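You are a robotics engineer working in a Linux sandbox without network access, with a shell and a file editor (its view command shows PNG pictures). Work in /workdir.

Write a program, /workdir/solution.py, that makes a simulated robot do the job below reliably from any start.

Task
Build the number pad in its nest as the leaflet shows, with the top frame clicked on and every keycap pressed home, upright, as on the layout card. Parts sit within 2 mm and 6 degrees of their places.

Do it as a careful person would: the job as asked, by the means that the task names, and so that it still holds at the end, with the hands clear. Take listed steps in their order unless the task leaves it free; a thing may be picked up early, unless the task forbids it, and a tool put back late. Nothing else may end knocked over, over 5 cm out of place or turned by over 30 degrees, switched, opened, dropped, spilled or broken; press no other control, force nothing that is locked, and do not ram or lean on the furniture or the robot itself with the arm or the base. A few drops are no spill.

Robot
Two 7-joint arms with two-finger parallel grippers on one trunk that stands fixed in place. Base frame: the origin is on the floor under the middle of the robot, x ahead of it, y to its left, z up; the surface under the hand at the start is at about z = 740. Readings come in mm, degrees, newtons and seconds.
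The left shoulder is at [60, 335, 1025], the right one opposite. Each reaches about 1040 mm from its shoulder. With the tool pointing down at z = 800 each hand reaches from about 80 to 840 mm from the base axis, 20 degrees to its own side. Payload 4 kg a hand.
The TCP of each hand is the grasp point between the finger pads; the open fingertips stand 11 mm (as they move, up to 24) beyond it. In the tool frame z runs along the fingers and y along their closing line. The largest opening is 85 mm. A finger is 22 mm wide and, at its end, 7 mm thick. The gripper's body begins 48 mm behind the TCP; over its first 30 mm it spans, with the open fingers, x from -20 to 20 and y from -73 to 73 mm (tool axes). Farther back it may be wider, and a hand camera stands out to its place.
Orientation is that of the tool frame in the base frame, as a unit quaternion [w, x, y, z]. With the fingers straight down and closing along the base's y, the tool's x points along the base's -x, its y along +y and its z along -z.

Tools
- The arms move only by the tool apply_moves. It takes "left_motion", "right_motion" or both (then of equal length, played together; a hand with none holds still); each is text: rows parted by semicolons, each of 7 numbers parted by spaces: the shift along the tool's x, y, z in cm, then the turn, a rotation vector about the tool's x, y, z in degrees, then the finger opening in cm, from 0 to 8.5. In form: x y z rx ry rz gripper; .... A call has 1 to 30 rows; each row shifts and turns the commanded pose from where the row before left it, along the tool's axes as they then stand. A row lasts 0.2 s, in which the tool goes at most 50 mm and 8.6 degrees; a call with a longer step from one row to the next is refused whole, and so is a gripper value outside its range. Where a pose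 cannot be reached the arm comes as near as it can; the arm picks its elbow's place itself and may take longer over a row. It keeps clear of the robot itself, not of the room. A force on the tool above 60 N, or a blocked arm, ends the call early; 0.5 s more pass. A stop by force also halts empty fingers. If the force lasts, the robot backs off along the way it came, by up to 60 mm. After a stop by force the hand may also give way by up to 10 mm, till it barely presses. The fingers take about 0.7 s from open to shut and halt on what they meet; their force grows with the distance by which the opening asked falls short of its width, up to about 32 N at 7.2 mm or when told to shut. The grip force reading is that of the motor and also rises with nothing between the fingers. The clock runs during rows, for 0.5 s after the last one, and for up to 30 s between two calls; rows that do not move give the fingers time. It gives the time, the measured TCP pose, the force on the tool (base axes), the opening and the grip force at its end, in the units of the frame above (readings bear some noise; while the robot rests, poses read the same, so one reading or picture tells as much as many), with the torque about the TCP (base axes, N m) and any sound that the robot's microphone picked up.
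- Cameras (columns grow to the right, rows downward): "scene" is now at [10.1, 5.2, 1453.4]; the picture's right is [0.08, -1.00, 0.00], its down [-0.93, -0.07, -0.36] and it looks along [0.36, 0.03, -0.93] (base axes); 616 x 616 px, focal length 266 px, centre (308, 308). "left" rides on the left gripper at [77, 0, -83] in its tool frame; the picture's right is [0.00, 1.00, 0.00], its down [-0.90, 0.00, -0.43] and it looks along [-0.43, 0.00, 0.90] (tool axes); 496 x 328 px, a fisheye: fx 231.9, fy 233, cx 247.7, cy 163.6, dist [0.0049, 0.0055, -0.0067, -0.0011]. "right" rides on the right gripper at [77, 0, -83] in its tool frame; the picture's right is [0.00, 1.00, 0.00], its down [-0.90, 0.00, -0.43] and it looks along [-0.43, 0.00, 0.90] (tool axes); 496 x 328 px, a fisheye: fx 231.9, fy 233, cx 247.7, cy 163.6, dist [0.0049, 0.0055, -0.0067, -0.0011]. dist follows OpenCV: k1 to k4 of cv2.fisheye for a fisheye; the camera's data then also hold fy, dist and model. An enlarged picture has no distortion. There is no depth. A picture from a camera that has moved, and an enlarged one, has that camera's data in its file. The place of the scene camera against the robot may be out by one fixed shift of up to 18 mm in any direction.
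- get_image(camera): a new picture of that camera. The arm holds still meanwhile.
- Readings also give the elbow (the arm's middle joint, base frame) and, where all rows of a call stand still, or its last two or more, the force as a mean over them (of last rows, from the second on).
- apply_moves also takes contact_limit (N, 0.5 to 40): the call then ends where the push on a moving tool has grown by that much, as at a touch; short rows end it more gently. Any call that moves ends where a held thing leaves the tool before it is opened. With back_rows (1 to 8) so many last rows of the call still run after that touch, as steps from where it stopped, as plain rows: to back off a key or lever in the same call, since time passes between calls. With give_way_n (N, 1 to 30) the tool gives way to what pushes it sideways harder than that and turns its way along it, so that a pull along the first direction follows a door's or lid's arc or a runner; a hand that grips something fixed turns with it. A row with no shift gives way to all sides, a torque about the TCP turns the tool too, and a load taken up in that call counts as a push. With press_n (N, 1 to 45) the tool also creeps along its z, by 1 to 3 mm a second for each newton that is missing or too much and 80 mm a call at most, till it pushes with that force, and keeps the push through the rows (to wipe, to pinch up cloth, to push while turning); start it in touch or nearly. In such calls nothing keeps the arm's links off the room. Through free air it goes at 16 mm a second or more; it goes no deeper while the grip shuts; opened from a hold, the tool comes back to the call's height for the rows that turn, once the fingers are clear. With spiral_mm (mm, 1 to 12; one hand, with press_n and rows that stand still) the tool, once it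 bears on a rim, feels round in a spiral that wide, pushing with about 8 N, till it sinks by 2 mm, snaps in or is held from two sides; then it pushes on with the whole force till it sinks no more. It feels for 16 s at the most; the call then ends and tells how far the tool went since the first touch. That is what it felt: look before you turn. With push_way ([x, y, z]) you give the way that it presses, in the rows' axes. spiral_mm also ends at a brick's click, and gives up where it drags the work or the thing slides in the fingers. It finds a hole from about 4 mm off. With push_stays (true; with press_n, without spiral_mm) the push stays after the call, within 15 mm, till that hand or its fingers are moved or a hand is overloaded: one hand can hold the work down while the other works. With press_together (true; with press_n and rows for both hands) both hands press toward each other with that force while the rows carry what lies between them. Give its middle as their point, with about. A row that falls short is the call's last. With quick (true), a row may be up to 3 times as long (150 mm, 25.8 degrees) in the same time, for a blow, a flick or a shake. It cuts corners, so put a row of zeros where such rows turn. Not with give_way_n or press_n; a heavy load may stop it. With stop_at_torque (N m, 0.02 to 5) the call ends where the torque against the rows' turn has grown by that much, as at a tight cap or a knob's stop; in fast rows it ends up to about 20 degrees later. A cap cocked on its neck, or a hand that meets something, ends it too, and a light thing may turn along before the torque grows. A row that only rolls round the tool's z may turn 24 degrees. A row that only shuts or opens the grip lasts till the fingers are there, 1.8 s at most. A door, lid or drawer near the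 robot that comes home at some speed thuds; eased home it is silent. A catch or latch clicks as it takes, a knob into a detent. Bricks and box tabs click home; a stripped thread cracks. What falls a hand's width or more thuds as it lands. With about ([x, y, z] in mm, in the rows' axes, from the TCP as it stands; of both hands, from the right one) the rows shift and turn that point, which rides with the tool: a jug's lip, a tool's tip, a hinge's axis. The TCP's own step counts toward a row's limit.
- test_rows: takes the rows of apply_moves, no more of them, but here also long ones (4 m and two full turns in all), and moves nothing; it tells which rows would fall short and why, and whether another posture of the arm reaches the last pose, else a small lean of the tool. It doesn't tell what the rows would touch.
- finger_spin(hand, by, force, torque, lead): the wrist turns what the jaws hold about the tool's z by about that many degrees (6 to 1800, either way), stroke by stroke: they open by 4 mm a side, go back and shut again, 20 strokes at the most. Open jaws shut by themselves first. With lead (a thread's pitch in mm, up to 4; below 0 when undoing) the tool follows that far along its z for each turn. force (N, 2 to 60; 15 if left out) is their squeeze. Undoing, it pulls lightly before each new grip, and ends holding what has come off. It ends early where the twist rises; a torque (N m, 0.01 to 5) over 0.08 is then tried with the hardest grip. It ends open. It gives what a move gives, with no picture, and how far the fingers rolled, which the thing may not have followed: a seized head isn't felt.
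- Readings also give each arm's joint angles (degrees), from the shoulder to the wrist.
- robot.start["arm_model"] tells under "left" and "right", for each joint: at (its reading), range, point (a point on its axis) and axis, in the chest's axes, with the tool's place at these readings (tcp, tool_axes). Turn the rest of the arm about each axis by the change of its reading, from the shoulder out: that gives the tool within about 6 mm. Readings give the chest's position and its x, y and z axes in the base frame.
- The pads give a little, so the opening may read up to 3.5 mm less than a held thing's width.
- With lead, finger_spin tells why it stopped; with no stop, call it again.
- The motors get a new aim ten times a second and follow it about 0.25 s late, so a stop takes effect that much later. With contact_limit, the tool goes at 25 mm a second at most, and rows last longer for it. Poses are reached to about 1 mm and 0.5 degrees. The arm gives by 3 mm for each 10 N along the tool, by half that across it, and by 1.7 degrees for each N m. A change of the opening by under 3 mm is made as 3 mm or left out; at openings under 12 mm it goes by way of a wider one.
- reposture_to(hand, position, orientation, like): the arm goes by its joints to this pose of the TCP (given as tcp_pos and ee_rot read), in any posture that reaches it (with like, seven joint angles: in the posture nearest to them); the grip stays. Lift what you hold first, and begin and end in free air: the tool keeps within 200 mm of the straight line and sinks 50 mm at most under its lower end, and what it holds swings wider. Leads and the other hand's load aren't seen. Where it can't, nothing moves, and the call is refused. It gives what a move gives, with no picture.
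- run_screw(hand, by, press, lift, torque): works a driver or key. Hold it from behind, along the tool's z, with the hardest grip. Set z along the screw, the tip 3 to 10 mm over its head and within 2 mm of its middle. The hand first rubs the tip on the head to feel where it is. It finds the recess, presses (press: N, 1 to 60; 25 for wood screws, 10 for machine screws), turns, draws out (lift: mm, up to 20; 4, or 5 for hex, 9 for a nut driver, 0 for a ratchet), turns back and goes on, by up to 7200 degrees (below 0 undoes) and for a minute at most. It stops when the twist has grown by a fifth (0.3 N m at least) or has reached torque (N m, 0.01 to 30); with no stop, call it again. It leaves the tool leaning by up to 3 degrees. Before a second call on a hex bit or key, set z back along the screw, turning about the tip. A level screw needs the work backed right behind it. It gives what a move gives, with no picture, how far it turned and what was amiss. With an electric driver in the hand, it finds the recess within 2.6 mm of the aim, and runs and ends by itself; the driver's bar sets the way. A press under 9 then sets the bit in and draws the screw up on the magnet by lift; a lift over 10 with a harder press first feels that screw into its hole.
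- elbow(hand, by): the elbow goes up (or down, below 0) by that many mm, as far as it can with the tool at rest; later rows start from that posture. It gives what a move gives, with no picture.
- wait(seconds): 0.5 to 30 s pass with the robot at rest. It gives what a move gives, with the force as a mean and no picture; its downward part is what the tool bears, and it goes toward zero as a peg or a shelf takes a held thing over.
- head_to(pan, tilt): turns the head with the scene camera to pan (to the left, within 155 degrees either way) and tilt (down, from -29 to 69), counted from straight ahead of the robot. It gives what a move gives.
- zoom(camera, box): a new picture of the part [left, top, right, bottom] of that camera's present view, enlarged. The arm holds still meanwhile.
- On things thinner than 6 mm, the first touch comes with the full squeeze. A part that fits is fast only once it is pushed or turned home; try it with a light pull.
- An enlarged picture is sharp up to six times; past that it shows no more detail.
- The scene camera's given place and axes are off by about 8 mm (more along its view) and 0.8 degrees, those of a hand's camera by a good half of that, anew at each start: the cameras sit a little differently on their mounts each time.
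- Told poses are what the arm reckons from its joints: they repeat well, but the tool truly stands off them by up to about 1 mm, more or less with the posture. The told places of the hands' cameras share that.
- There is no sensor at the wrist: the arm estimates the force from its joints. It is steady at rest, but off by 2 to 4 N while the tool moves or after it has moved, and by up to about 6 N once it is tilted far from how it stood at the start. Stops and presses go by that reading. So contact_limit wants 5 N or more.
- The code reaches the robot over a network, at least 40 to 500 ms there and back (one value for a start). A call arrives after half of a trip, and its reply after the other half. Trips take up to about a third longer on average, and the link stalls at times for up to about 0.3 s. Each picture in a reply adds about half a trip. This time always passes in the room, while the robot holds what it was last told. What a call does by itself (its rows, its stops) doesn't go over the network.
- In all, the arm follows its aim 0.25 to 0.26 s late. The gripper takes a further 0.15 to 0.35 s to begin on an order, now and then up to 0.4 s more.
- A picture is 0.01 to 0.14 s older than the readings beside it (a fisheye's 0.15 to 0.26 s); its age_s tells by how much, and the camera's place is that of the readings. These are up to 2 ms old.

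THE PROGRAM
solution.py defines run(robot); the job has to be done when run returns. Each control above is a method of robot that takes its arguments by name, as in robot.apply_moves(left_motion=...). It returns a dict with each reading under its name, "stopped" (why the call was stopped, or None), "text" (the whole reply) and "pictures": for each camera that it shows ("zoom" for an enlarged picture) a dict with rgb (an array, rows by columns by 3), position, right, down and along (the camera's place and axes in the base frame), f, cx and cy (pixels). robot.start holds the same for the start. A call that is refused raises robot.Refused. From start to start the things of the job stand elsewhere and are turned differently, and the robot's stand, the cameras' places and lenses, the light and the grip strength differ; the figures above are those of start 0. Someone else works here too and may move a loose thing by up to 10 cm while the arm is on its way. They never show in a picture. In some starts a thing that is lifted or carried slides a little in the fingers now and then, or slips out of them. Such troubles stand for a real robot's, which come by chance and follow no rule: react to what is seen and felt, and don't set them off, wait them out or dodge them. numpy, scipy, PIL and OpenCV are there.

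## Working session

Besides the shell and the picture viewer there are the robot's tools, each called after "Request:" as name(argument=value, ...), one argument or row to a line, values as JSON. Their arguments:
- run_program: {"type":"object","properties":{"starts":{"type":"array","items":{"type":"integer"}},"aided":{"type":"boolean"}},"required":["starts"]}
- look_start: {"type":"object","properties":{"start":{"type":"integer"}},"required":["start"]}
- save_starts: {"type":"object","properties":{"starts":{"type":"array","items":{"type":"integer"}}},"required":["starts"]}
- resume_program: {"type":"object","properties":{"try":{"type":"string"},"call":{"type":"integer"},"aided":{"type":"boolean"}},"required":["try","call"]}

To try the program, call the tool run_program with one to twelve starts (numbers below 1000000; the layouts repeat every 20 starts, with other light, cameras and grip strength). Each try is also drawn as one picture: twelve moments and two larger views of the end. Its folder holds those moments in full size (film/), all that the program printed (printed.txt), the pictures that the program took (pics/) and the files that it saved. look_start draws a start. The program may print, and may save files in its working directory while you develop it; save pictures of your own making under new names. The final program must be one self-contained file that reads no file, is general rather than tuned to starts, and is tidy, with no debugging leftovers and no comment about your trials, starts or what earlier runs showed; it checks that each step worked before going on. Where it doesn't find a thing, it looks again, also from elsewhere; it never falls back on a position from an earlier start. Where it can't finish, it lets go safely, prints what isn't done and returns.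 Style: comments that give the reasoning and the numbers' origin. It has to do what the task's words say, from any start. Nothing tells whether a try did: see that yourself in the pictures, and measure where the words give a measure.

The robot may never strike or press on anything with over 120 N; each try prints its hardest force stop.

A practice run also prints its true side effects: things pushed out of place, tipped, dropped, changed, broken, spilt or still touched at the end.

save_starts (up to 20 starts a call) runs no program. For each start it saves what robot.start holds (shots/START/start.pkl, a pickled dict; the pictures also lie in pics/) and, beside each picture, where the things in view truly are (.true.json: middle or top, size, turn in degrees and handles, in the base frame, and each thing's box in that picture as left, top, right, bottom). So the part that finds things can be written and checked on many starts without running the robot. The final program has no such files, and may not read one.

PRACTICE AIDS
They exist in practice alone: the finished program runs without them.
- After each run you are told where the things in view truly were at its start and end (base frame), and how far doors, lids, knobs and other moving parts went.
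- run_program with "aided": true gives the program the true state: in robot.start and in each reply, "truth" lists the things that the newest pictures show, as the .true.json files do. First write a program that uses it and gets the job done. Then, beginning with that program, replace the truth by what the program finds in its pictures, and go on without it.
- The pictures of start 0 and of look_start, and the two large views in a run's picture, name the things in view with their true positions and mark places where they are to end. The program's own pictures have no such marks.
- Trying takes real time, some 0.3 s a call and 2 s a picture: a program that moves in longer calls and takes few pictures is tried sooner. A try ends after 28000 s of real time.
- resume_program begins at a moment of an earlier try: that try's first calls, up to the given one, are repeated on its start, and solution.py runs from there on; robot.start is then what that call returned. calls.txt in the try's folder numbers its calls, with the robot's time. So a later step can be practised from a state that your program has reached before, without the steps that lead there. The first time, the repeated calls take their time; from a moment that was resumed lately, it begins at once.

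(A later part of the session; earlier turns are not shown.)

Request:
run_program(
  starts=[300,301,302,303,304,305,306,307,308,309,310,311],
  aided=false,
)

```text
start 300: the program ran to its end; ended at 730 s after 515 calls; force stops 0; side effects: none; picture: runs/039_start300/film.png
truly, at the start (base frame, mm): green membrane middle [378.0, 255.0, 757.0], turned -73.0 degrees; blue dome sheet middle [404.0, 170.0, 759.0], turned -73.0 degrees; top frame middle [353.0, 339.0, 761.0], turned -73.0 degrees; seven keycap middle [306.0, -148.0, 749.0], turned -71.0 degrees; eight keycap middle [347.0, -63.0, 749.0], turned 72.0 degrees; nine keycap middle [508.0, 66.0, 749.0], turned 140.0 degrees; four keycap middle [277.0, -225.0, 749.0], turned -160.0 degrees; five keycap middle [299.0, -2.0, 749.0], turned 108.0 degrees; six keycap middle [508.0, -313.0, 749.0], turned 91.0 degrees; one keycap middle [553.0, -93.0, 749.0], turned 171.0 degrees; two keycap middle [540.0, -145.0, 749.0], turned 114.0 degrees; three keycap middle [500.0, -171.0, 749.0], turned 121.0 degrees; zero keycap middle [497.0, 111.0, 749.0], turned -83.0 degrees; delete keycap middle [326.0, -353.0, 749.0], turned -156.0 degrees; enter keycap middle [285.0, -352.0, 749.0], turned -146.0 degrees; key layout card middle [704.0, -240.0, 873.0], turned -70.0 degrees
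truly, at the end (base frame, mm): green membrane middle [410.0, 25.0, 755.0], turned -89.0 degrees; blue dome sheet middle [410.0, 25.0, 758.0], turned -90.0 degrees; top frame middle [410.0, 25.0, 766.0], turned -90.0 degrees; seven keycap middle [431.0, 44.0, 772.0], turned -90.0 degrees; eight keycap middle [431.0, 25.0, 772.0], turned -91.0 degrees; nine keycap middle [431.0, 6.0, 772.0], turned -89.0 degrees; four keycap middle [412.0, 44.0, 772.0], turned -89.0 degrees; five keycap middle [412.0, 25.0, 772.0], turned -89.0 degrees; six keycap middle [412.0, 6.0, 772.0], turned -91.0 degrees; one keycap middle [393.0, 44.0, 772.0], turned -90.0 degrees; two keycap middle [393.0, 25.0, 772.0], turned -90.0 degrees; three keycap middle [393.0, 6.0, 772.0], turned -91.0 degrees; zero keycap middle [374.0, 44.0, 772.0], turned -90.0 degrees; delete keycap middle [374.0, 25.0, 772.0], turned -89.0 degrees; enter keycap middle [374.0, 6.0, 772.0], turned -89.0 degrees; blue dome box middle [375.0, -570.0, 748.0], turned -90.0 degrees
the green membrane: it is not in the fingers
the green membrane: not where it was
the green membrane: it is not in the fingers
the green membrane: not where it was
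key 7: not where it was
key 4: it is not in the fingers
key 0: it is not in the fingers
The number pad is built.

start 301: the program ran to its end; ended at 649 s after 373 calls; force stops 0; side effects: none; picture: runs/039_start301/film.png
truly, at the start (base frame, mm): green membrane middle [425.0, 309.0, 757.0], turned -66.0 degrees; blue dome sheet middle [461.0, 228.0, 759.0], turned -66.0 degrees; top frame middle [390.0, 389.0, 761.0], turned -66.0 degrees; seven keycap middle [310.0, 73.0, 749.0], turned -122.0 degrees; eight keycap middle [497.0, -45.0, 749.0], turned -29.0 degrees; nine keycap middle [288.0, 226.0, 749.0], turned 60.0 degrees; four keycap middle [448.0, -294.0, 749.0], turned -67.0 degrees; five keycap middle [522.0, 5.0, 749.0], turned 54.0 degrees; six keycap middle [272.0, 132.0, 749.0], turned 106.0 degrees; one keycap middle [360.0, -23.0, 749.0], turned -118.0 degrees; two keycap middle [539.0, 93.0, 749.0], turned 151.0 degrees; three keycap middle [284.0, -70.0, 749.0], turned 16.0 degrees; zero keycap middle [536.0, 44.0, 749.0], turned 71.0 degrees; delete keycap middle [318.0, -302.0, 749.0], turned -62.0 degrees; enter keycap middle [504.0, -200.0, 749.0], turned -56.0 degrees; parts rest middle [425.0, 309.0, 748.0], turned -66.0 degrees
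truly, at the end (base frame, mm): green membrane middle [411.0, 76.0, 755.0], turned -90.0 degrees; blue dome sheet middle [410.0, 76.0, 758.0], turned -90.0 degrees; top frame middle [410.0, 75.0, 766.0], turned -90.0 degrees; seven keycap middle [431.0, 94.0, 772.0], turned -90.0 degrees; eight keycap middle [431.0, 75.0, 772.0], turned -90.0 degrees; nine keycap middle [431.0, 56.0, 772.0], turned -90.0 degrees; four keycap middle [412.0, 94.0, 772.0], turned -90.0 degrees; five keycap middle [412.0, 75.0, 772.0], turned -90.0 degrees; six keycap middle [412.0, 56.0, 772.0], turned -91.0 degrees; one keycap middle [393.0, 95.0, 772.0], turned -90.0 degrees; two keycap middle [393.0, 76.0, 772.0], turned -90.0 degrees; three keycap middle [393.0, 57.0, 772.0], turned -91.0 degrees; zero keycap middle [374.0, 95.0, 772.0], turned -91.0 degrees; delete keycap middle [374.0, 76.0, 772.0], turned -90.0 degrees; enter keycap middle [374.0, 57.0, 772.0], turned -89.0 degrees; blue dome box middle [375.0, -520.0, 748.0], turned -90.0 degrees
key 3: it is not in the fingers
The number pad is built.

start 302: the program ran to its end; ended at 502 s after 351 calls; force stops 0; side effects: none; picture: runs/039_start302/film.png
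truly, at the start (base frame, mm): green membrane middle [500.0, 182.0, 757.0], turned -61.0 degrees; blue dome sheet middle [543.0, 105.0, 759.0], turned -61.0 degrees; top frame middle [458.0, 259.0, 761.0], turned -61.0 degrees; seven keycap middle [595.0, -235.0, 749.0], turned 36.0 degrees; eight keycap middle [587.0, -124.0, 749.0], turned -74.0 degrees; nine keycap middle [538.0, -176.0, 749.0], turned -139.0 degrees; four keycap middle [307.0, 5.0, 749.0], turned -175.0 degrees; five keycap middle [271.0, -218.0, 749.0], turned 96.0 degrees; six keycap middle [311.0, -261.0, 749.0], turned -4.0 degrees; one keycap middle [587.0, -382.0, 749.0], turned -100.0 degrees; two keycap middle [430.0, -190.0, 749.0], turned 19.0 degrees; three keycap middle [380.0, -407.0, 749.0], turned 107.0 degrees; zero keycap middle [558.0, -335.0, 749.0], turned -141.0 degrees; delete keycap middle [554.0, -241.0, 749.0], turned -171.0 degrees; enter keycap middle [325.0, -187.0, 749.0], turned -27.0 degrees; leaflet middle [733.0, 81.0, 873.0], turned -89.0 degrees
truly, at the end (base frame, mm): green membrane middle [461.0, -75.0, 755.0], turned -90.0 degrees; blue dome sheet middle [460.0, -75.0, 758.0], turned -90.0 degrees; top frame middle [460.0, -75.0, 766.0], turned -90.0 degrees; seven keycap middle [481.0, -56.0, 772.0], turned -90.0 degrees; eight keycap middle [481.0, -75.0, 772.0], turned -89.0 degrees; nine keycap middle [481.0, -94.0, 772.0], turned -91.0 degrees; four keycap middle [462.0, -56.0, 772.0], turned -90.0 degrees; five keycap middle [462.0, -75.0, 772.0], turned -90.0 degrees; six keycap middle [462.0, -94.0, 772.0], turned -89.0 degrees; one keycap middle [443.0, -56.0, 772.0], turned -91.0 degrees; two keycap middle [443.0, -75.0, 772.0], turned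 -90.0 degrees; three keycap middle [443.0, -94.0, 772.0], turned -90.0 degrees; zero keycap middle [424.0, -56.0, 772.0], turned -91.0 degrees; delete keycap middle [424.0, -75.0, 772.0], turned -89.0 degrees; enter keycap middle [424.0, -94.0, 772.0], turned -90.0 degrees; yellow plug middle [403.0, 562.0, 746.0], turned -180.0 degrees
The number pad is built.

start 303: the program ran to its end; ended at 546 s after 382 calls; force stops 0; side effects: none; picture: runs/039_start303/film.png
truly, at the start (base frame, mm): green membrane middle [576.0, 240.0, 757.0], turned -81.0 degrees; blue dome sheet middle [590.0, 153.0, 759.0], turned -81.0 degrees; top frame middle [563.0, 327.0, 761.0], turned -81.0 degrees; seven keycap middle [623.0, -132.0, 749.0], turned 145.0 degrees; eight keycap middle [342.0, -336.0, 749.0], turned 143.0 degrees; nine keycap middle [478.0, 94.0, 749.0], turned -180.0 degrees; four keycap middle [574.0, -125.0, 749.0], turned 12.0 degrees; five keycap middle [480.0, -376.0, 749.0], turned -135.0 degrees; six keycap middle [433.0, 100.0, 749.0], turned 34.0 degrees; one keycap middle [347.0, -279.0, 749.0], turned 93.0 degrees; two keycap middle [370.0, 37.0, 749.0], turned -118.0 degrees; three keycap middle [620.0, -184.0, 749.0], turned 134.0 degrees; zero keycap middle [618.0, 44.0, 749.0], turned 65.0 degrees; delete keycap middle [395.0, -23.0, 749.0], turned 1.0 degrees; enter keycap middle [621.0, -7.0, 749.0], turned -150.0 degrees; keycap carrier middle [510.0, -240.0, 745.0], turned -90.0 degrees
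truly, at the end (base frame, mm): green membrane middle [511.0, -24.0, 755.0], turned -90.0 degrees; blue dome sheet middle [510.0, -24.0, 758.0], turned -90.0 degrees; top frame middle [511.0, -24.0, 766.0], turned -90.0 degrees; seven keycap middle [531.0, -5.0, 772.0], turned -89.0 degrees; eight keycap middle [531.0, -24.0, 772.0], turned -90.0 degrees; nine keycap middle [531.0, -43.0, 772.0], turned -90.0 degrees; four keycap middle [512.0, -5.0, 772.0], turned -88.0 degrees; five keycap middle [512.0, -24.0, 772.0], turned -90.0 degrees; six keycap middle [512.0, -43.0, 772.0], turned -89.0 degrees; one keycap middle [493.0, -5.0, 772.0], turned -89.0 degrees; two keycap middle [493.0, -24.0, 772.0], turned -90.0 degrees; three keycap middle [493.0, -43.0, 772.0], turned -90.0 degrees; zero keycap middle [474.0, -5.0, 772.0], turned -90.0 degrees; delete keycap middle [474.0, -24.0, 772.0], turned -90.0 degrees; enter keycap middle [474.0, -43.0, 772.0], turned -91.0 degrees; blue plug middle [359.0, 577.0, 746.0], turned -180.0 degrees
key 4: it is not in the fingers
key 3: it is not in the fingers
The number pad is built.

start 304: the program ran to its end; ended at 538 s after 374 calls; force stops 0; side effects: none; picture: runs/039_start304/film.png
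truly, at the start (base frame, mm): green membrane middle [415.0, 297.0, 757.0], turned -78.0 degrees; blue dome sheet middle [432.0, 211.0, 759.0], turned -78.0 degrees; top frame middle [397.0, 383.0, 761.0], turned -78.0 degrees; seven keycap middle [536.0, -24.0, 749.0], turned 124.0 degrees; eight keycap middle [519.0, -262.0, 749.0], turned 39.0 degrees; nine keycap middle [585.0, -14.0, 749.0], turned 38.0 degrees; four keycap middle [265.0, -169.0, 749.0], turned -46.0 degrees; five keycap middle [239.0, 39.0, 749.0], turned 166.0 degrees; six keycap middle [243.0, 86.0, 749.0], turned -133.0 degrees; one keycap middle [402.0, -276.0, 749.0], turned 19.0 degrees; two keycap middle [214.0, -119.0, 749.0], turned 14.0 degrees; three keycap middle [307.0, 59.0, 749.0], turned 10.0 degrees; zero keycap middle [526.0, -111.0, 749.0], turned -33.0 degrees; delete keycap middle [250.0, -76.0, 749.0], turned 179.0 degrees; enter keycap middle [295.0, -302.0, 749.0], turned -127.0 degrees; leaflet middle [662.0, 247.0, 873.0], turned -105.0 degrees
truly, at the end (base frame, mm): green membrane middle [411.0, 75.0, 755.0], turned -90.0 degrees; blue dome sheet middle [410.0, 76.0, 758.0], turned -90.0 degrees; top frame middle [410.0, 76.0, 766.0], turned -90.0 degrees; seven keycap middle [431.0, 95.0, 772.0], turned -90.0 degrees; eight keycap middle [431.0, 76.0, 772.0], turned -90.0 degrees; nine keycap middle [431.0, 57.0, 772.0], turned -91.0 degrees; four keycap middle [412.0, 95.0, 772.0], turned -91.0 degrees; five keycap middle [412.0, 76.0, 772.0], turned -89.0 degrees; six keycap middle [412.0, 57.0, 772.0], turned -90.0 degrees; one keycap middle [393.0, 95.0, 772.0], turned -88.0 degrees; two keycap middle [393.0, 76.0, 772.0], turned -90.0 degrees; three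 keycap middle [393.0, 57.0, 772.0], turned -91.0 degrees; zero keycap middle [374.0, 95.0, 772.0], turned -90.0 degrees; delete keycap middle [374.0, 76.0, 772.0], turned -90.0 degrees; enter keycap middle [374.0, 57.0, 772.0], turned -90.0 degrees; blue dome box middle [375.0, -520.0, 748.0], turned -90.0 degrees
the green membrane: it is not in the fingers
key 3: it is not in the fingers
The number pad is built.

start 305: the program ran to its end; ended at 535 s after 389 calls; force stops 0; side effects: none; picture: runs/039_start305/film.png
truly, at the start (base frame, mm): green membrane middle [522.0, 289.0, 757.0], turned -96.0 degrees; blue dome sheet middle [513.0, 202.0, 759.0], turned -96.0 degrees; top frame middle [532.0, 377.0, 761.0], turned -96.0 degrees; seven keycap middle [660.0, 162.0, 749.0], turned -3.0 degrees; eight keycap middle [373.0, -90.0, 749.0], turned 113.0 degrees; nine keycap middle [506.0, -323.0, 749.0], turned 82.0 degrees; four keycap middle [672.0, 15.0, 749.0], turned -28.0 degrees; five keycap middle [724.0, 7.0, 749.0], turned 130.0 degrees; six keycap middle [389.0, 20.0, 749.0], turned -140.0 degrees; one keycap middle [432.0, -144.0, 749.0], turned -163.0 degrees; two keycap middle [718.0, -117.0, 749.0], turned 139.0 degrees; three keycap middle [564.0, -304.0, 749.0], turned 76.0 degrees; zero keycap middle [396.0, -286.0, 749.0], turned -161.0 degrees; delete keycap middle [665.0, -321.0, 749.0], turned -93.0 degrees; enter keycap middle [669.0, -61.0, 749.0], turned 80.0 degrees; keycap carrier middle [560.0, -190.0, 745.0], turned -90.0 degrees
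truly, at the end (base frame, mm): green membrane middle [560.0, 26.0, 755.0], turned -90.0 degrees; blue dome sheet middle [560.0, 26.0, 758.0], turned -90.0 degrees; top frame middle [560.0, 26.0, 766.0], turned -90.0 degrees; seven keycap middle [581.0, 45.0, 772.0], turned -91.0 degrees; eight keycap middle [581.0, 26.0, 772.0], turned -90.0 degrees; nine keycap middle [581.0, 7.0, 772.0], turned -90.0 degrees; four keycap middle [562.0, 45.0, 772.0], turned -90.0 degrees; five keycap middle [562.0, 26.0, 772.0], turned -90.0 degrees; six keycap middle [562.0, 7.0, 772.0], turned -89.0 degrees; one keycap middle [543.0, 45.0, 772.0], turned -89.0 degrees; two keycap middle [543.0, 26.0, 772.0], turned -90.0 degrees; three keycap middle [543.0, 7.0, 772.0], turned -90.0 degrees; zero keycap middle [524.0, 45.0, 772.0], turned -90.0 degrees; delete keycap middle [524.0, 26.0, 772.0], turned -90.0 degrees; enter keycap middle [524.0, 7.0, 772.0], turned -90.0 degrees; yellow connector box middle [440.0, -570.0, 748.0], turned -87.0 degrees
key 8: it is not in the fingers
The number pad is built.

start 306: the program ran to its end; ended at 606 s after 386 calls; force stops 0; side effects: none; picture: runs/039_start306/film.png
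truly, at the start (base frame, mm): green membrane middle [468.0, 198.0, 757.0], turned -93.0 degrees; blue dome sheet middle [464.0, 110.0, 759.0], turned -93.0 degrees; top frame middle [472.0, 286.0, 761.0], turned -93.0 degrees; seven keycap middle [315.0, -208.0, 749.0], turned 39.0 degrees; eight keycap middle [311.0, -143.0, 749.0], turned 83.0 degrees; nine keycap middle [297.0, -279.0, 749.0], turned -157.0 degrees; four keycap middle [304.0, -56.0, 749.0], turned 131.0 degrees; five keycap middle [562.0, -63.0, 749.0], turned 142.0 degrees; six keycap middle [282.0, 69.0, 749.0], turned 166.0 degrees; one keycap middle [375.0, -207.0, 749.0], turned 171.0 degrees; two keycap middle [285.0, -383.0, 749.0], turned 143.0 degrees; three keycap middle [567.0, 10.0, 749.0], turned 110.0 degrees; zero keycap middle [524.0, 28.0, 749.0], turned 36.0 degrees; delete keycap middle [569.0, -262.0, 749.0], turned -136.0 degrees; enter keycap middle [533.0, -177.0, 749.0], turned 148.0 degrees; keycap carrier middle [460.0, -290.0, 745.0], turned -90.0 degrees
truly, at the end (base frame, mm): green membrane middle [460.0, -74.0, 755.0], turned -90.0 degrees; blue dome sheet middle [460.0, -74.0, 758.0], turned -90.0 degrees; top frame middle [461.0, -74.0, 766.0], turned -90.0 degrees; seven keycap middle [481.0, -55.0, 772.0], turned -89.0 degrees; eight keycap middle [481.0, -74.0, 772.0], turned -90.0 degrees; nine keycap middle [481.0, -93.0, 772.0], turned -90.0 degrees; four keycap middle [462.0, -55.0, 772.0], turned -90.0 degrees; five keycap middle [462.0, -74.0, 772.0], turned -90.0 degrees; six keycap middle [462.0, -93.0, 772.0], turned -90.0 degrees; one keycap middle [443.0, -55.0, 772.0], turned -89.0 degrees; two keycap middle [443.0, -74.0, 772.0], turned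 -91.0 degrees; three keycap middle [443.0, -93.0, 772.0], turned -89.0 degrees; zero keycap middle [424.0, -55.0, 772.0], turned -91.0 degrees; delete keycap middle [424.0, -74.0, 772.0], turned -90.0 degrees; enter keycap middle [424.0, -93.0, 772.0], turned -89.0 degrees; yellow plug middle [403.0, 562.0, 746.0], turned -180.0 degrees
key 1: it is not in the fingers
The number pad is built.

start 307: the program ran to its end; ended at 486 s after 327 calls; force stops 0; side effects: none; picture: runs/039_start307/film.png
truly, at the start (base frame, mm): green membrane middle [431.0, 246.0, 757.0], turned -95.0 degrees; blue dome sheet middle [424.0, 159.0, 759.0], turned -95.0 degrees; top frame middle [438.0, 334.0, 761.0], turned -95.0 degrees; seven keycap middle [610.0, 59.0, 749.0], turned 14.0 degrees; eight keycap middle [364.0, -114.0, 749.0], turned 16.0 degrees; nine keycap middle [643.0, -149.0, 749.0], turned -127.0 degrees; four keycap middle [376.0, 10.0, 749.0], turned 65.0 degrees; five keycap middle [377.0, -223.0, 749.0], turned -146.0 degrees; six keycap middle [575.0, -120.0, 749.0], turned -95.0 degrees; one keycap middle [419.0, -233.0, 749.0], turned -54.0 degrees; two keycap middle [563.0, 148.0, 749.0], turned -30.0 degrees; three keycap middle [615.0, -97.0, 749.0], turned 138.0 degrees; zero keycap middle [403.0, -55.0, 749.0], turned 51.0 degrees; delete keycap middle [441.0, -124.0, 749.0], turned 127.0 degrees; enter keycap middle [632.0, 20.0, 749.0], turned -123.0 degrees; parts rest middle [431.0, 246.0, 748.0], turned -95.0 degrees
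truly, at the end (base frame, mm): green membrane middle [510.0, -24.0, 755.0], turned -90.0 degrees; blue dome sheet middle [510.0, -24.0, 758.0], turned -90.0 degrees; top frame middle [510.0, -24.0, 766.0], turned -90.0 degrees; seven keycap middle [531.0, -5.0, 772.0], turned -90.0 degrees; eight keycap middle [531.0, -24.0, 772.0], turned -90.0 degrees; nine keycap middle [531.0, -43.0, 772.0], turned -90.0 degrees; four keycap middle [512.0, -5.0, 772.0], turned -90.0 degrees; five keycap middle [512.0, -24.0, 772.0], turned -90.0 degrees; six keycap middle [512.0, -43.0, 772.0], turned -89.0 degrees; one keycap middle [493.0, -5.0, 772.0], turned -91.0 degrees; two keycap middle [493.0, -24.0, 772.0], turned -89.0 degrees; three keycap middle [493.0, -43.0, 772.0], turned -88.0 degrees; zero keycap middle [474.0, -5.0, 772.0], turned -90.0 degrees; delete keycap middle [474.0, -24.0, 772.0], turned -91.0 degrees; enter keycap middle [474.0, -43.0, 772.0], turned -91.0 degrees; blue plug middle [359.0, 577.0, 746.0], turned -180.0 degrees
The number pad is built.

start 308: the program ran to its end; ended at 556 s after 371 calls; force stops 0; side effects: none; picture: runs/039_start308/film.png
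truly, at the start (base frame, mm): green membrane middle [436.0, 248.0, 757.0], turned -94.0 degrees; blue dome sheet middle [429.0, 160.0, 759.0], turned -94.0 degrees; top frame middle [442.0, 336.0, 761.0], turned -94.0 degrees; seven keycap middle [474.0, -258.0, 753.0], turned 6.0 degrees; eight keycap middle [357.0, -109.0, 749.0], turned 11.0 degrees; nine keycap middle [646.0, -16.0, 749.0], turned 88.0 degrees; four keycap middle [358.0, -270.0, 749.0], turned -74.0 degrees; five keycap middle [643.0, -282.0, 749.0], turned 24.0 degrees; six keycap middle [394.0, -84.0, 749.0], turned -103.0 degrees; one keycap middle [358.0, -154.0, 749.0], turned -156.0 degrees; two keycap middle [554.0, -128.0, 749.0], turned 72.0 degrees; three keycap middle [614.0, -68.0, 749.0], turned 140.0 degrees; zero keycap middle [333.0, -31.0, 749.0], turned -86.0 degrees; delete keycap middle [657.0, -361.0, 749.0], turned -145.0 degrees; enter keycap middle [649.0, -144.0, 749.0], turned 4.0 degrees; keycap carrier middle [510.0, -240.0, 745.0], turned -90.0 degrees
truly, at the end (base frame, mm): green membrane middle [511.0, -24.0, 755.0], turned -90.0 degrees; blue dome sheet middle [510.0, -24.0, 758.0], turned -90.0 degrees; top frame middle [510.0, -24.0, 766.0], turned -90.0 degrees; seven keycap middle [531.0, -5.0, 772.0], turned -90.0 degrees; eight keycap middle [531.0, -24.0, 772.0], turned -90.0 degrees; nine keycap middle [531.0, -43.0, 772.0], turned -90.0 degrees; four keycap middle [512.0, -5.0, 772.0], turned -90.0 degrees; five keycap middle [512.0, -24.0, 772.0], turned -91.0 degrees; six keycap middle [512.0, -43.0, 772.0], turned -90.0 degrees; one keycap middle [493.0, -5.0, 772.0], turned -90.0 degrees; two keycap middle [493.0, -24.0, 772.0], turned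 -90.0 degrees; three keycap middle [493.0, -43.0, 772.0], turned -90.0 degrees; zero keycap middle [474.0, -5.0, 772.0], turned -90.0 degrees; delete keycap middle [474.0, -24.0, 772.0], turned -90.0 degrees; enter keycap middle [474.0, -43.0, 772.0], turned -90.0 degrees; blue plug middle [359.0, 577.0, 746.0], turned -180.0 degrees
key 4: it is not in the fingers
key 6: it is not in the fingers
The number pad is built.

start 309: the program ran to its end; ended at 779 s after 619 calls; force stops 0; side effects: none; picture: runs/039_start309/film.png
truly, at the start (base frame, mm): green membrane middle [343.0, 176.0, 757.0], turned -71.0 degrees; blue dome sheet middle [371.0, 93.0, 759.0], turned -71.0 degrees; top frame middle [314.0, 259.0, 761.0], turned -71.0 degrees; seven keycap middle [348.0, -153.0, 749.0], turned 13.0 degrees; eight keycap middle [436.0, -401.0, 749.0], turned 78.0 degrees; nine keycap middle [545.0, 47.0, 749.0], turned -113.0 degrees; four keycap middle [476.0, 33.0, 749.0], turned -7.0 degrees; five keycap middle [283.0, -261.0, 749.0], turned 118.0 degrees; six keycap middle [347.0, -67.0, 749.0], turned 73.0 degrees; one keycap middle [597.0, -160.0, 749.0], turned 107.0 degrees; two keycap middle [578.0, -450.0, 749.0], turned -28.0 degrees; three keycap middle [291.0, -86.0, 749.0], turned -11.0 degrees; zero keycap middle [544.0, -184.0, 749.0], turned 33.0 degrees; delete keycap middle [572.0, -306.0, 749.0], turned 90.0 degrees; enter keycap middle [352.0, -376.0, 749.0], turned -58.0 degrees; parts rest middle [343.0, 176.0, 748.0], turned -71.0 degrees
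truly, at the end (base frame, mm): green membrane middle [460.0, -76.0, 755.0], turned -90.0 degrees; blue dome sheet middle [460.0, -76.0, 758.0], turned -90.0 degrees; top frame middle [460.0, -75.0, 766.0], turned -90.0 degrees; seven keycap middle [481.0, -56.0, 772.0], turned -90.0 degrees; eight keycap middle [481.0, -75.0, 772.0], turned -90.0 degrees; nine keycap middle [481.0, -94.0, 772.0], turned -90.0 degrees; four keycap middle [462.0, -56.0, 772.0], turned -90.0 degrees; five keycap middle [340.0, -281.0, 749.0], turned -33.0 degrees; six keycap middle [347.0, -67.0, 749.0], turned 73.0 degrees; one keycap middle [597.0, -160.0, 749.0], turned 107.0 degrees; two keycap middle [578.0, -450.0, 749.0], turned -28.0 degrees; three keycap middle [291.0, -86.0, 749.0], turned -11.0 degrees; zero keycap middle [544.0, -184.0, 749.0], turned 33.0 degrees; delete keycap middle [572.0, -306.0, 749.0], turned 90.0 degrees; enter keycap middle [352.0, -376.0, 749.0], turned -58.0 degrees; yellow plug middle [403.0, 562.0, 746.0], turned -180.0 degrees
the top frame: it is not in the fingers
the top frame: not where it was
key 4: it is not in the fingers
key 5: it is not in the fingers
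Stopped: gave up on key 5
Not done: 5, 6, 1, 2, 3, 0, DEL, ENT

start 310: the program ran to its end; ended at 570 s after 405 calls; force stops 0; side effects: none; picture: runs/039_start310/film.png
truly, at the start (base frame, mm): green membrane middle [358.0, 264.0, 757.0], turned -67.0 degrees; blue dome sheet middle [392.0, 183.0, 759.0], turned -67.0 degrees; top frame middle [324.0, 345.0, 761.0], turned -67.0 degrees; seven keycap middle [558.0, -216.0, 749.0], turned -69.0 degrees; eight keycap middle [364.0, -204.0, 749.0], turned -94.0 degrees; nine keycap middle [331.0, -88.0, 749.0], turned -148.0 degrees; four keycap middle [645.0, -101.0, 749.0], turned -119.0 degrees; five keycap middle [535.0, -65.0, 749.0], turned -147.0 degrees; six keycap middle [470.0, -77.0, 749.0], turned 159.0 degrees; one keycap middle [305.0, -35.0, 749.0], turned -105.0 degrees; two keycap middle [333.0, -237.0, 749.0], turned -40.0 degrees; three keycap middle [521.0, -322.0, 749.0], turned -26.0 degrees; zero keycap middle [585.0, 13.0, 749.0], turned 172.0 degrees; delete keycap middle [517.0, 155.0, 749.0], turned -54.0 degrees; enter keycap middle [446.0, -326.0, 749.0], turned 98.0 degrees; key layout card middle [700.0, -245.0, 873.0], turned -102.0 degrees
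truly, at the end (base frame, mm): green membrane middle [461.0, 26.0, 755.0], turned -90.0 degrees; blue dome sheet middle [460.0, 26.0, 758.0], turned -90.0 degrees; top frame middle [460.0, 25.0, 766.0], turned -90.0 degrees; seven keycap middle [481.0, 44.0, 772.0], turned -90.0 degrees; eight keycap middle [481.0, 25.0, 772.0], turned -89.0 degrees; nine keycap middle [481.0, 6.0, 772.0], turned -92.0 degrees; four keycap middle [462.0, 44.0, 772.0], turned -90.0 degrees; five keycap middle [462.0, 25.0, 772.0], turned -90.0 degrees; six keycap middle [462.0, 6.0, 772.0], turned -90.0 degrees; one keycap middle [443.0, 45.0, 772.0], turned -90.0 degrees; two keycap middle [443.0, 26.0, 772.0], turned -89.0 degrees; three keycap middle [443.0, 7.0, 772.0], turned -91.0 degrees; zero keycap middle [424.0, 45.0, 772.0], turned -90.0 degrees; delete keycap middle [424.0, 26.0, 772.0], turned -90.0 degrees; enter keycap middle [424.0, 7.0, 772.0], turned -90.0 degrees; blue dome box middle [425.0, -570.0, 748.0], turned -90.0 degrees
The number pad is built.

start 311: the program ran to its end; ended at 730 s after 448 calls; force stops 0; side effects: none; picture: runs/039_start311/film.png
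truly, at the start (base frame, mm): green membrane middle [514.0, 320.0, 757.0], turned -90.0 degrees; blue dome sheet middle [514.0, 232.0, 759.0], turned -90.0 degrees; top frame middle [514.0, 408.0, 761.0], turned -90.0 degrees; seven keycap middle [563.0, -8.0, 749.0], turned -70.0 degrees; eight keycap middle [426.0, 203.0, 749.0], turned -15.0 degrees; nine keycap middle [457.0, -316.0, 749.0], turned 138.0 degrees; four keycap middle [608.0, -279.0, 749.0], turned -44.0 degrees; five keycap middle [400.0, -293.0, 749.0], turned 54.0 degrees; six keycap middle [326.0, -42.0, 749.0], turned 64.0 degrees; one keycap middle [520.0, -27.0, 749.0], turned 68.0 degrees; two keycap middle [631.0, -169.0, 749.0], turned -4.0 degrees; three keycap middle [378.0, 44.0, 749.0], turned -101.0 degrees; zero keycap middle [388.0, -60.0, 749.0], turned 56.0 degrees; delete keycap middle [601.0, -79.0, 749.0], turned -96.0 degrees; enter keycap middle [634.0, -121.0, 749.0], turned 128.0 degrees; keycap carrier middle [510.0, -140.0, 745.0], turned -90.0 degrees
truly, at the end (base frame, mm): green membrane middle [511.0, 75.0, 755.0], turned -90.0 degrees; blue dome sheet middle [510.0, 75.0, 758.0], turned -90.0 degrees; top frame middle [510.0, 76.0, 766.0], turned -90.0 degrees; seven keycap middle [531.0, 95.0, 772.0], turned -90.0 degrees; eight keycap middle [531.0, 76.0, 772.0], turned -90.0 degrees; nine keycap middle [531.0, 57.0, 772.0], turned -90.0 degrees; four keycap middle [512.0, 95.0, 772.0], turned -89.0 degrees; five keycap middle [512.0, 76.0, 772.0], turned -90.0 degrees; six keycap middle [512.0, 57.0, 772.0], turned -90.0 degrees; one keycap middle [493.0, 95.0, 772.0], turned -90.0 degrees; two keycap middle [493.0, 76.0, 772.0], turned -90.0 degrees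; three keycap middle [493.0, 57.0, 772.0], turned -90.0 degrees; zero keycap middle [474.0, 95.0, 772.0], turned -89.0 degrees; delete keycap middle [474.0, 76.0, 772.0], turned -90.0 degrees; enter keycap middle [474.0, 57.0, 772.0], turned -90.0 degrees; yellow connector box middle [390.0, -520.0, 748.0], turned -87.0 degrees
key 2: it is not in the fingers
key ENT: it is not in the fingers
The number pad is built.
```

```bash
cd /workdir; ls runs/039_start309 runs/039_start309/pics | head -150 | tr '\n' ' '; echo; tail -150 runs/039_start309/calls.txt | cut -c1-170 | head -70; cat dev/p.py
```

```text
runs/039_start309: calls.txt film film.png pics printed.txt solution.py  runs/039_start309/pics: 000_left.json 000_left.png 000_right.json 000_right.png 000_scene.json 000_scene.png 003_zoom.json 003_zoom.png 006_zoom.json 006_zoom.png 008_zoom.json 008_zoom.png 011_zoom.json 011_zoom.png 019_zoom.json 019_zoom.png 021_zoom.json 021_zoom.png 024_zoom.json 024_zoom.png 030_zoom.json 030_zoom.png 031_zoom.json 031_zoom.png 032_zoom.json 032_zoom.png 033_zoom.json 033_zoom.png 035_zoom.json 035_zoom.png 036_zoom.json 036_zoom.png 037_zoom.json 037_zoom.png 038_zoom.json 038_zoom.png 039_zoom.json 039_zoom.png 042_zoom.json 042_zoom.png 049_zoom.json 049_zoom.png 056_zoom.json 056_zoom.png 059_zoom.json 059_zoom.png 061_zoom.json 061_zoom.png 068_zoom.json 068_zoom.png 076_zoom.json 076_zoom.png 078_zoom.json 078_zoom.png 081_zoom.json 081_zoom.png 094_zoom.json 094_zoom.png 097_zoom.json 097_zoom.png 099_zoom.json 099_zoom.png 109_zoom.json 109_zoom.png 119_zoom.json 119_zoom.png 129_zoom.json 129_zoom.png 133_zoom.json 133_zoom.png 146_zoom.json 146_zoom.png 148_zoom.json 148_zoom.png 150_zoom.json 150_zoom.png 159_zoom.json 159_zoom.png 169_zoom.json 169_zoom.png 179_zoom.json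 179_zoom.png 188_zoom.json 188_zoom.png 189_zoom.json 189_zoom.png 192_zoom.json 192_zoom.png 199_zoom.json 199_zoom.png 205_zoom.json 205_zoom.png 214_zoom.json 214_zoom.png 222_zoom.json 222_zoom.png 229_zoom.json 229_zoom.png 236_zoom.json 236_zoom.png 243_zoom.json 243_zoom.png 251_zoom.json 251_zoom.png 257_zoom.json 257_zoom.png 265_zoom.json 265_zoom.png 272_zoom.json 272_zoom.png 279_zoom.json 279_zoom.png 289_zoom.json 289_zoom.png 292_zoom.json 292_zoom.png 293_zoom.json 293_zoom.png 294_zoom.json 294_zoom.png 295_zoom.json 295_zoom.png 296_zoom.json 296_zoom.png 297_zoom.json 297_zoom.png 298_zoom.json 298_zoom.png 300_zoom.json 300_zoom.png 307_zoom.json 307_zoom.png 315_zoom.json 315_zoom.png 321_zoom.json 321_zoom.png 331_zoom.json 331_zoom.png 332_zoom.json 332_zoom.png 333_zoom.json 
470 603.2 s apply_moves
471 604.4 s apply_moves
472 606.0 s apply_moves
473 606.8 s apply_moves
474 608.6 s apply_moves
475 609.8 s apply_moves
476 611.3 s apply_moves
477 612.5 s apply_moves
478 612.5 s zoom
479 614.1 s apply_moves
480 614.2 s zoom
481 615.5 s apply_moves
482 617.3 s apply_moves
483 618.4 s apply_moves
484 619.7 s apply_moves
485 621.0 s apply_moves
486 622.5 s apply_moves
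487 623.3 s apply_moves
488 625.2 s apply_moves
489 626.4 s apply_moves
490 627.9 s apply_moves
491 629.1 s apply_moves
492 629.1 s zoom
493 630.7 s apply_moves
494 630.8 s zoom
495 632.0 s apply_moves
496 633.7 s apply_moves
497 634.9 s apply_moves
498 636.1 s apply_moves
499 637.4 s apply_moves
500 638.9 s apply_moves
501 639.7 s apply_moves
502 641.4 s apply_moves
503 642.6 s apply_moves
504 644.2 s apply_moves
505 645.3 s apply_moves
506 645.4 s zoom
507 647.0 s apply_moves
508 647.0 s zoom
509 648.2 s apply_moves
510 650.0 s apply_moves
511 651.1 s apply_moves
512 652.4 s apply_moves
513 653.6 s apply_moves
514 655.2 s apply_moves
515 656.0 s apply_moves
516 657.7 s apply_moves
517 658.9 s apply_moves
518 660.5 s apply_moves
519 661.6 s apply_moves
520 661.7 s zoom
521 663.2 s apply_moves
522 663.3 s zoom
523 664.5 s apply_moves
524 666.2 s apply_moves
525 667.2 s apply_moves
526 668.4 s apply_moves
527 669.7 s apply_moves
528 671.2 s apply_moves
529 672.0 s apply_moves
530 674.1 s apply_moves
531 675.2 s apply_moves
532 676.8 s apply_moves
533 678.0 s apply_moves
534 678.0 s zoom
535 679.6 s apply_moves
536 679.6 s zoom
537 680.9 s apply_moves
538 682.6 s apply_moves
539 683.8 s apply_moves
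# python3 dev/p.py cols size RUN n[:x,y,r].. : raw pictures of a run by PIC number
import sys,glob,cv2,numpy as np
ims=[];S=int(sys.argv[2])
for a in sys.argv[3:]:
    if '_start' in a: d=a; F=sorted(glob.glob(f'runs/{a}/pics/*_zoom.png'),key=lambda f:int(f.split('/')[-1].split('_')[0])); continue
    n,*c=a.split(':'); im=cv2.imread(F[int(n)])
    if c: x,y,r=map(int,c[0].split(',')); im=cv2.getRectSubPix(im,(2*r,2*r),(x,y))
    im=cv2.resize(im,(S,S),interpolation=cv2.INTER_AREA if len(im)>S else cv2.INTER_CUBIC); cv2.putText(im,f'{d[9:]}:{n}',(2,14),0,.5,(0,255,255)); ims.append(im)
c=int(sys.argv[1])
while len(ims)%c: ims.append(ims[0]*0)
cv2.imwrite('pics/a.png',np.vstack([np.hstack(ims[i:i+c]) for i in range(0,len(ims),c)]))
```

View /workdir/runs/039_start309/film.png

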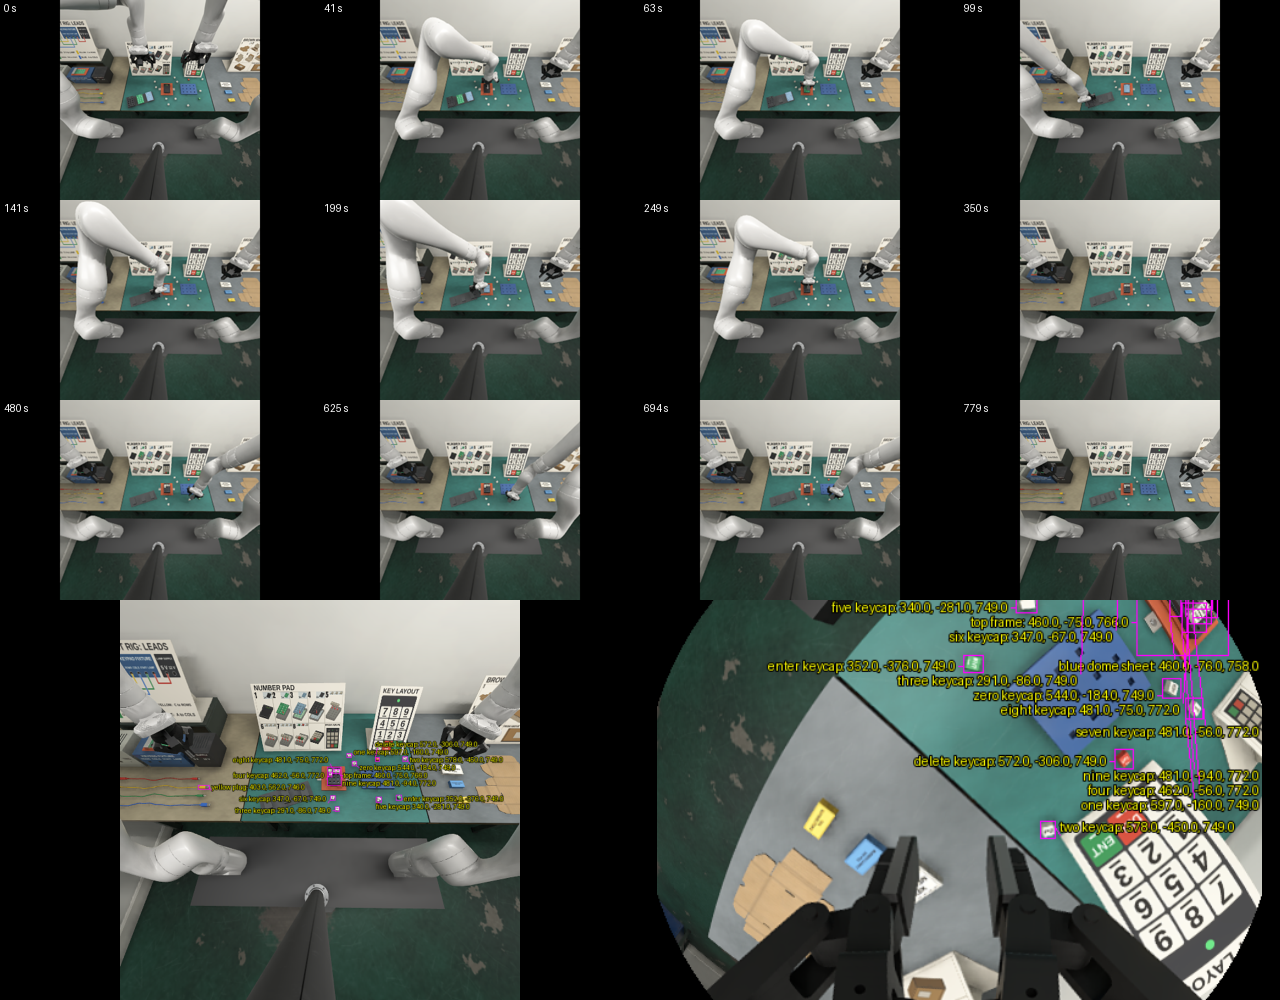

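```bash
cd /workdir && ls runs/039_start309/pics/*_zoom.png | sed 's/.*\///; s/_zoom.png//' | sort -n | awk '{printf "%d:%s ", NR-1, $1}'; echo; python3 dev/p.py 6 240 039_start309 $(seq 67 90)
```

```text
0:003 1:006 2:008 3:011 4:019 5:021 6:024 7:030 8:031 9:032 10:033 11:035 12:036 13:037 14:038 15:039 16:042 17:049 18:056 19:059 20:061 21:068 22:076 23:078 24:081 25:094 26:097 27:099 28:109 29:119 30:129 31:133 32:146 33:148 34:150 35:159 36:169 37:179 38:188 39:189 40:192 41:199 42:205 43:214 44:222 45:229 46:236 47:243 48:251 49:257 50:265 51:272 52:279 53:289 54:292 55:293 56:294 57:295 58:296 59:297 60:298 61:300 62:307 63:315 64:321 65:331 66:332 67:333 68:334 69:335 70:336 71:337 72:339 73:351 74:353 75:366 76:368 77:380 78:382 79:395 80:397 81:410 82:412 83:424 84:426 85:439 86:441 87:453 88:455 89:468 90:470 91:483 92:485 93:497 94:499 95:512 96:514 97:526 98:528 99:541 100:543 101:555 102:557 103:570 104:572 105:584 106:586 107:599 108:601 109:613 110:615 111:627 112:629 113:642 114:644 115:656 116:658 117:671 
```

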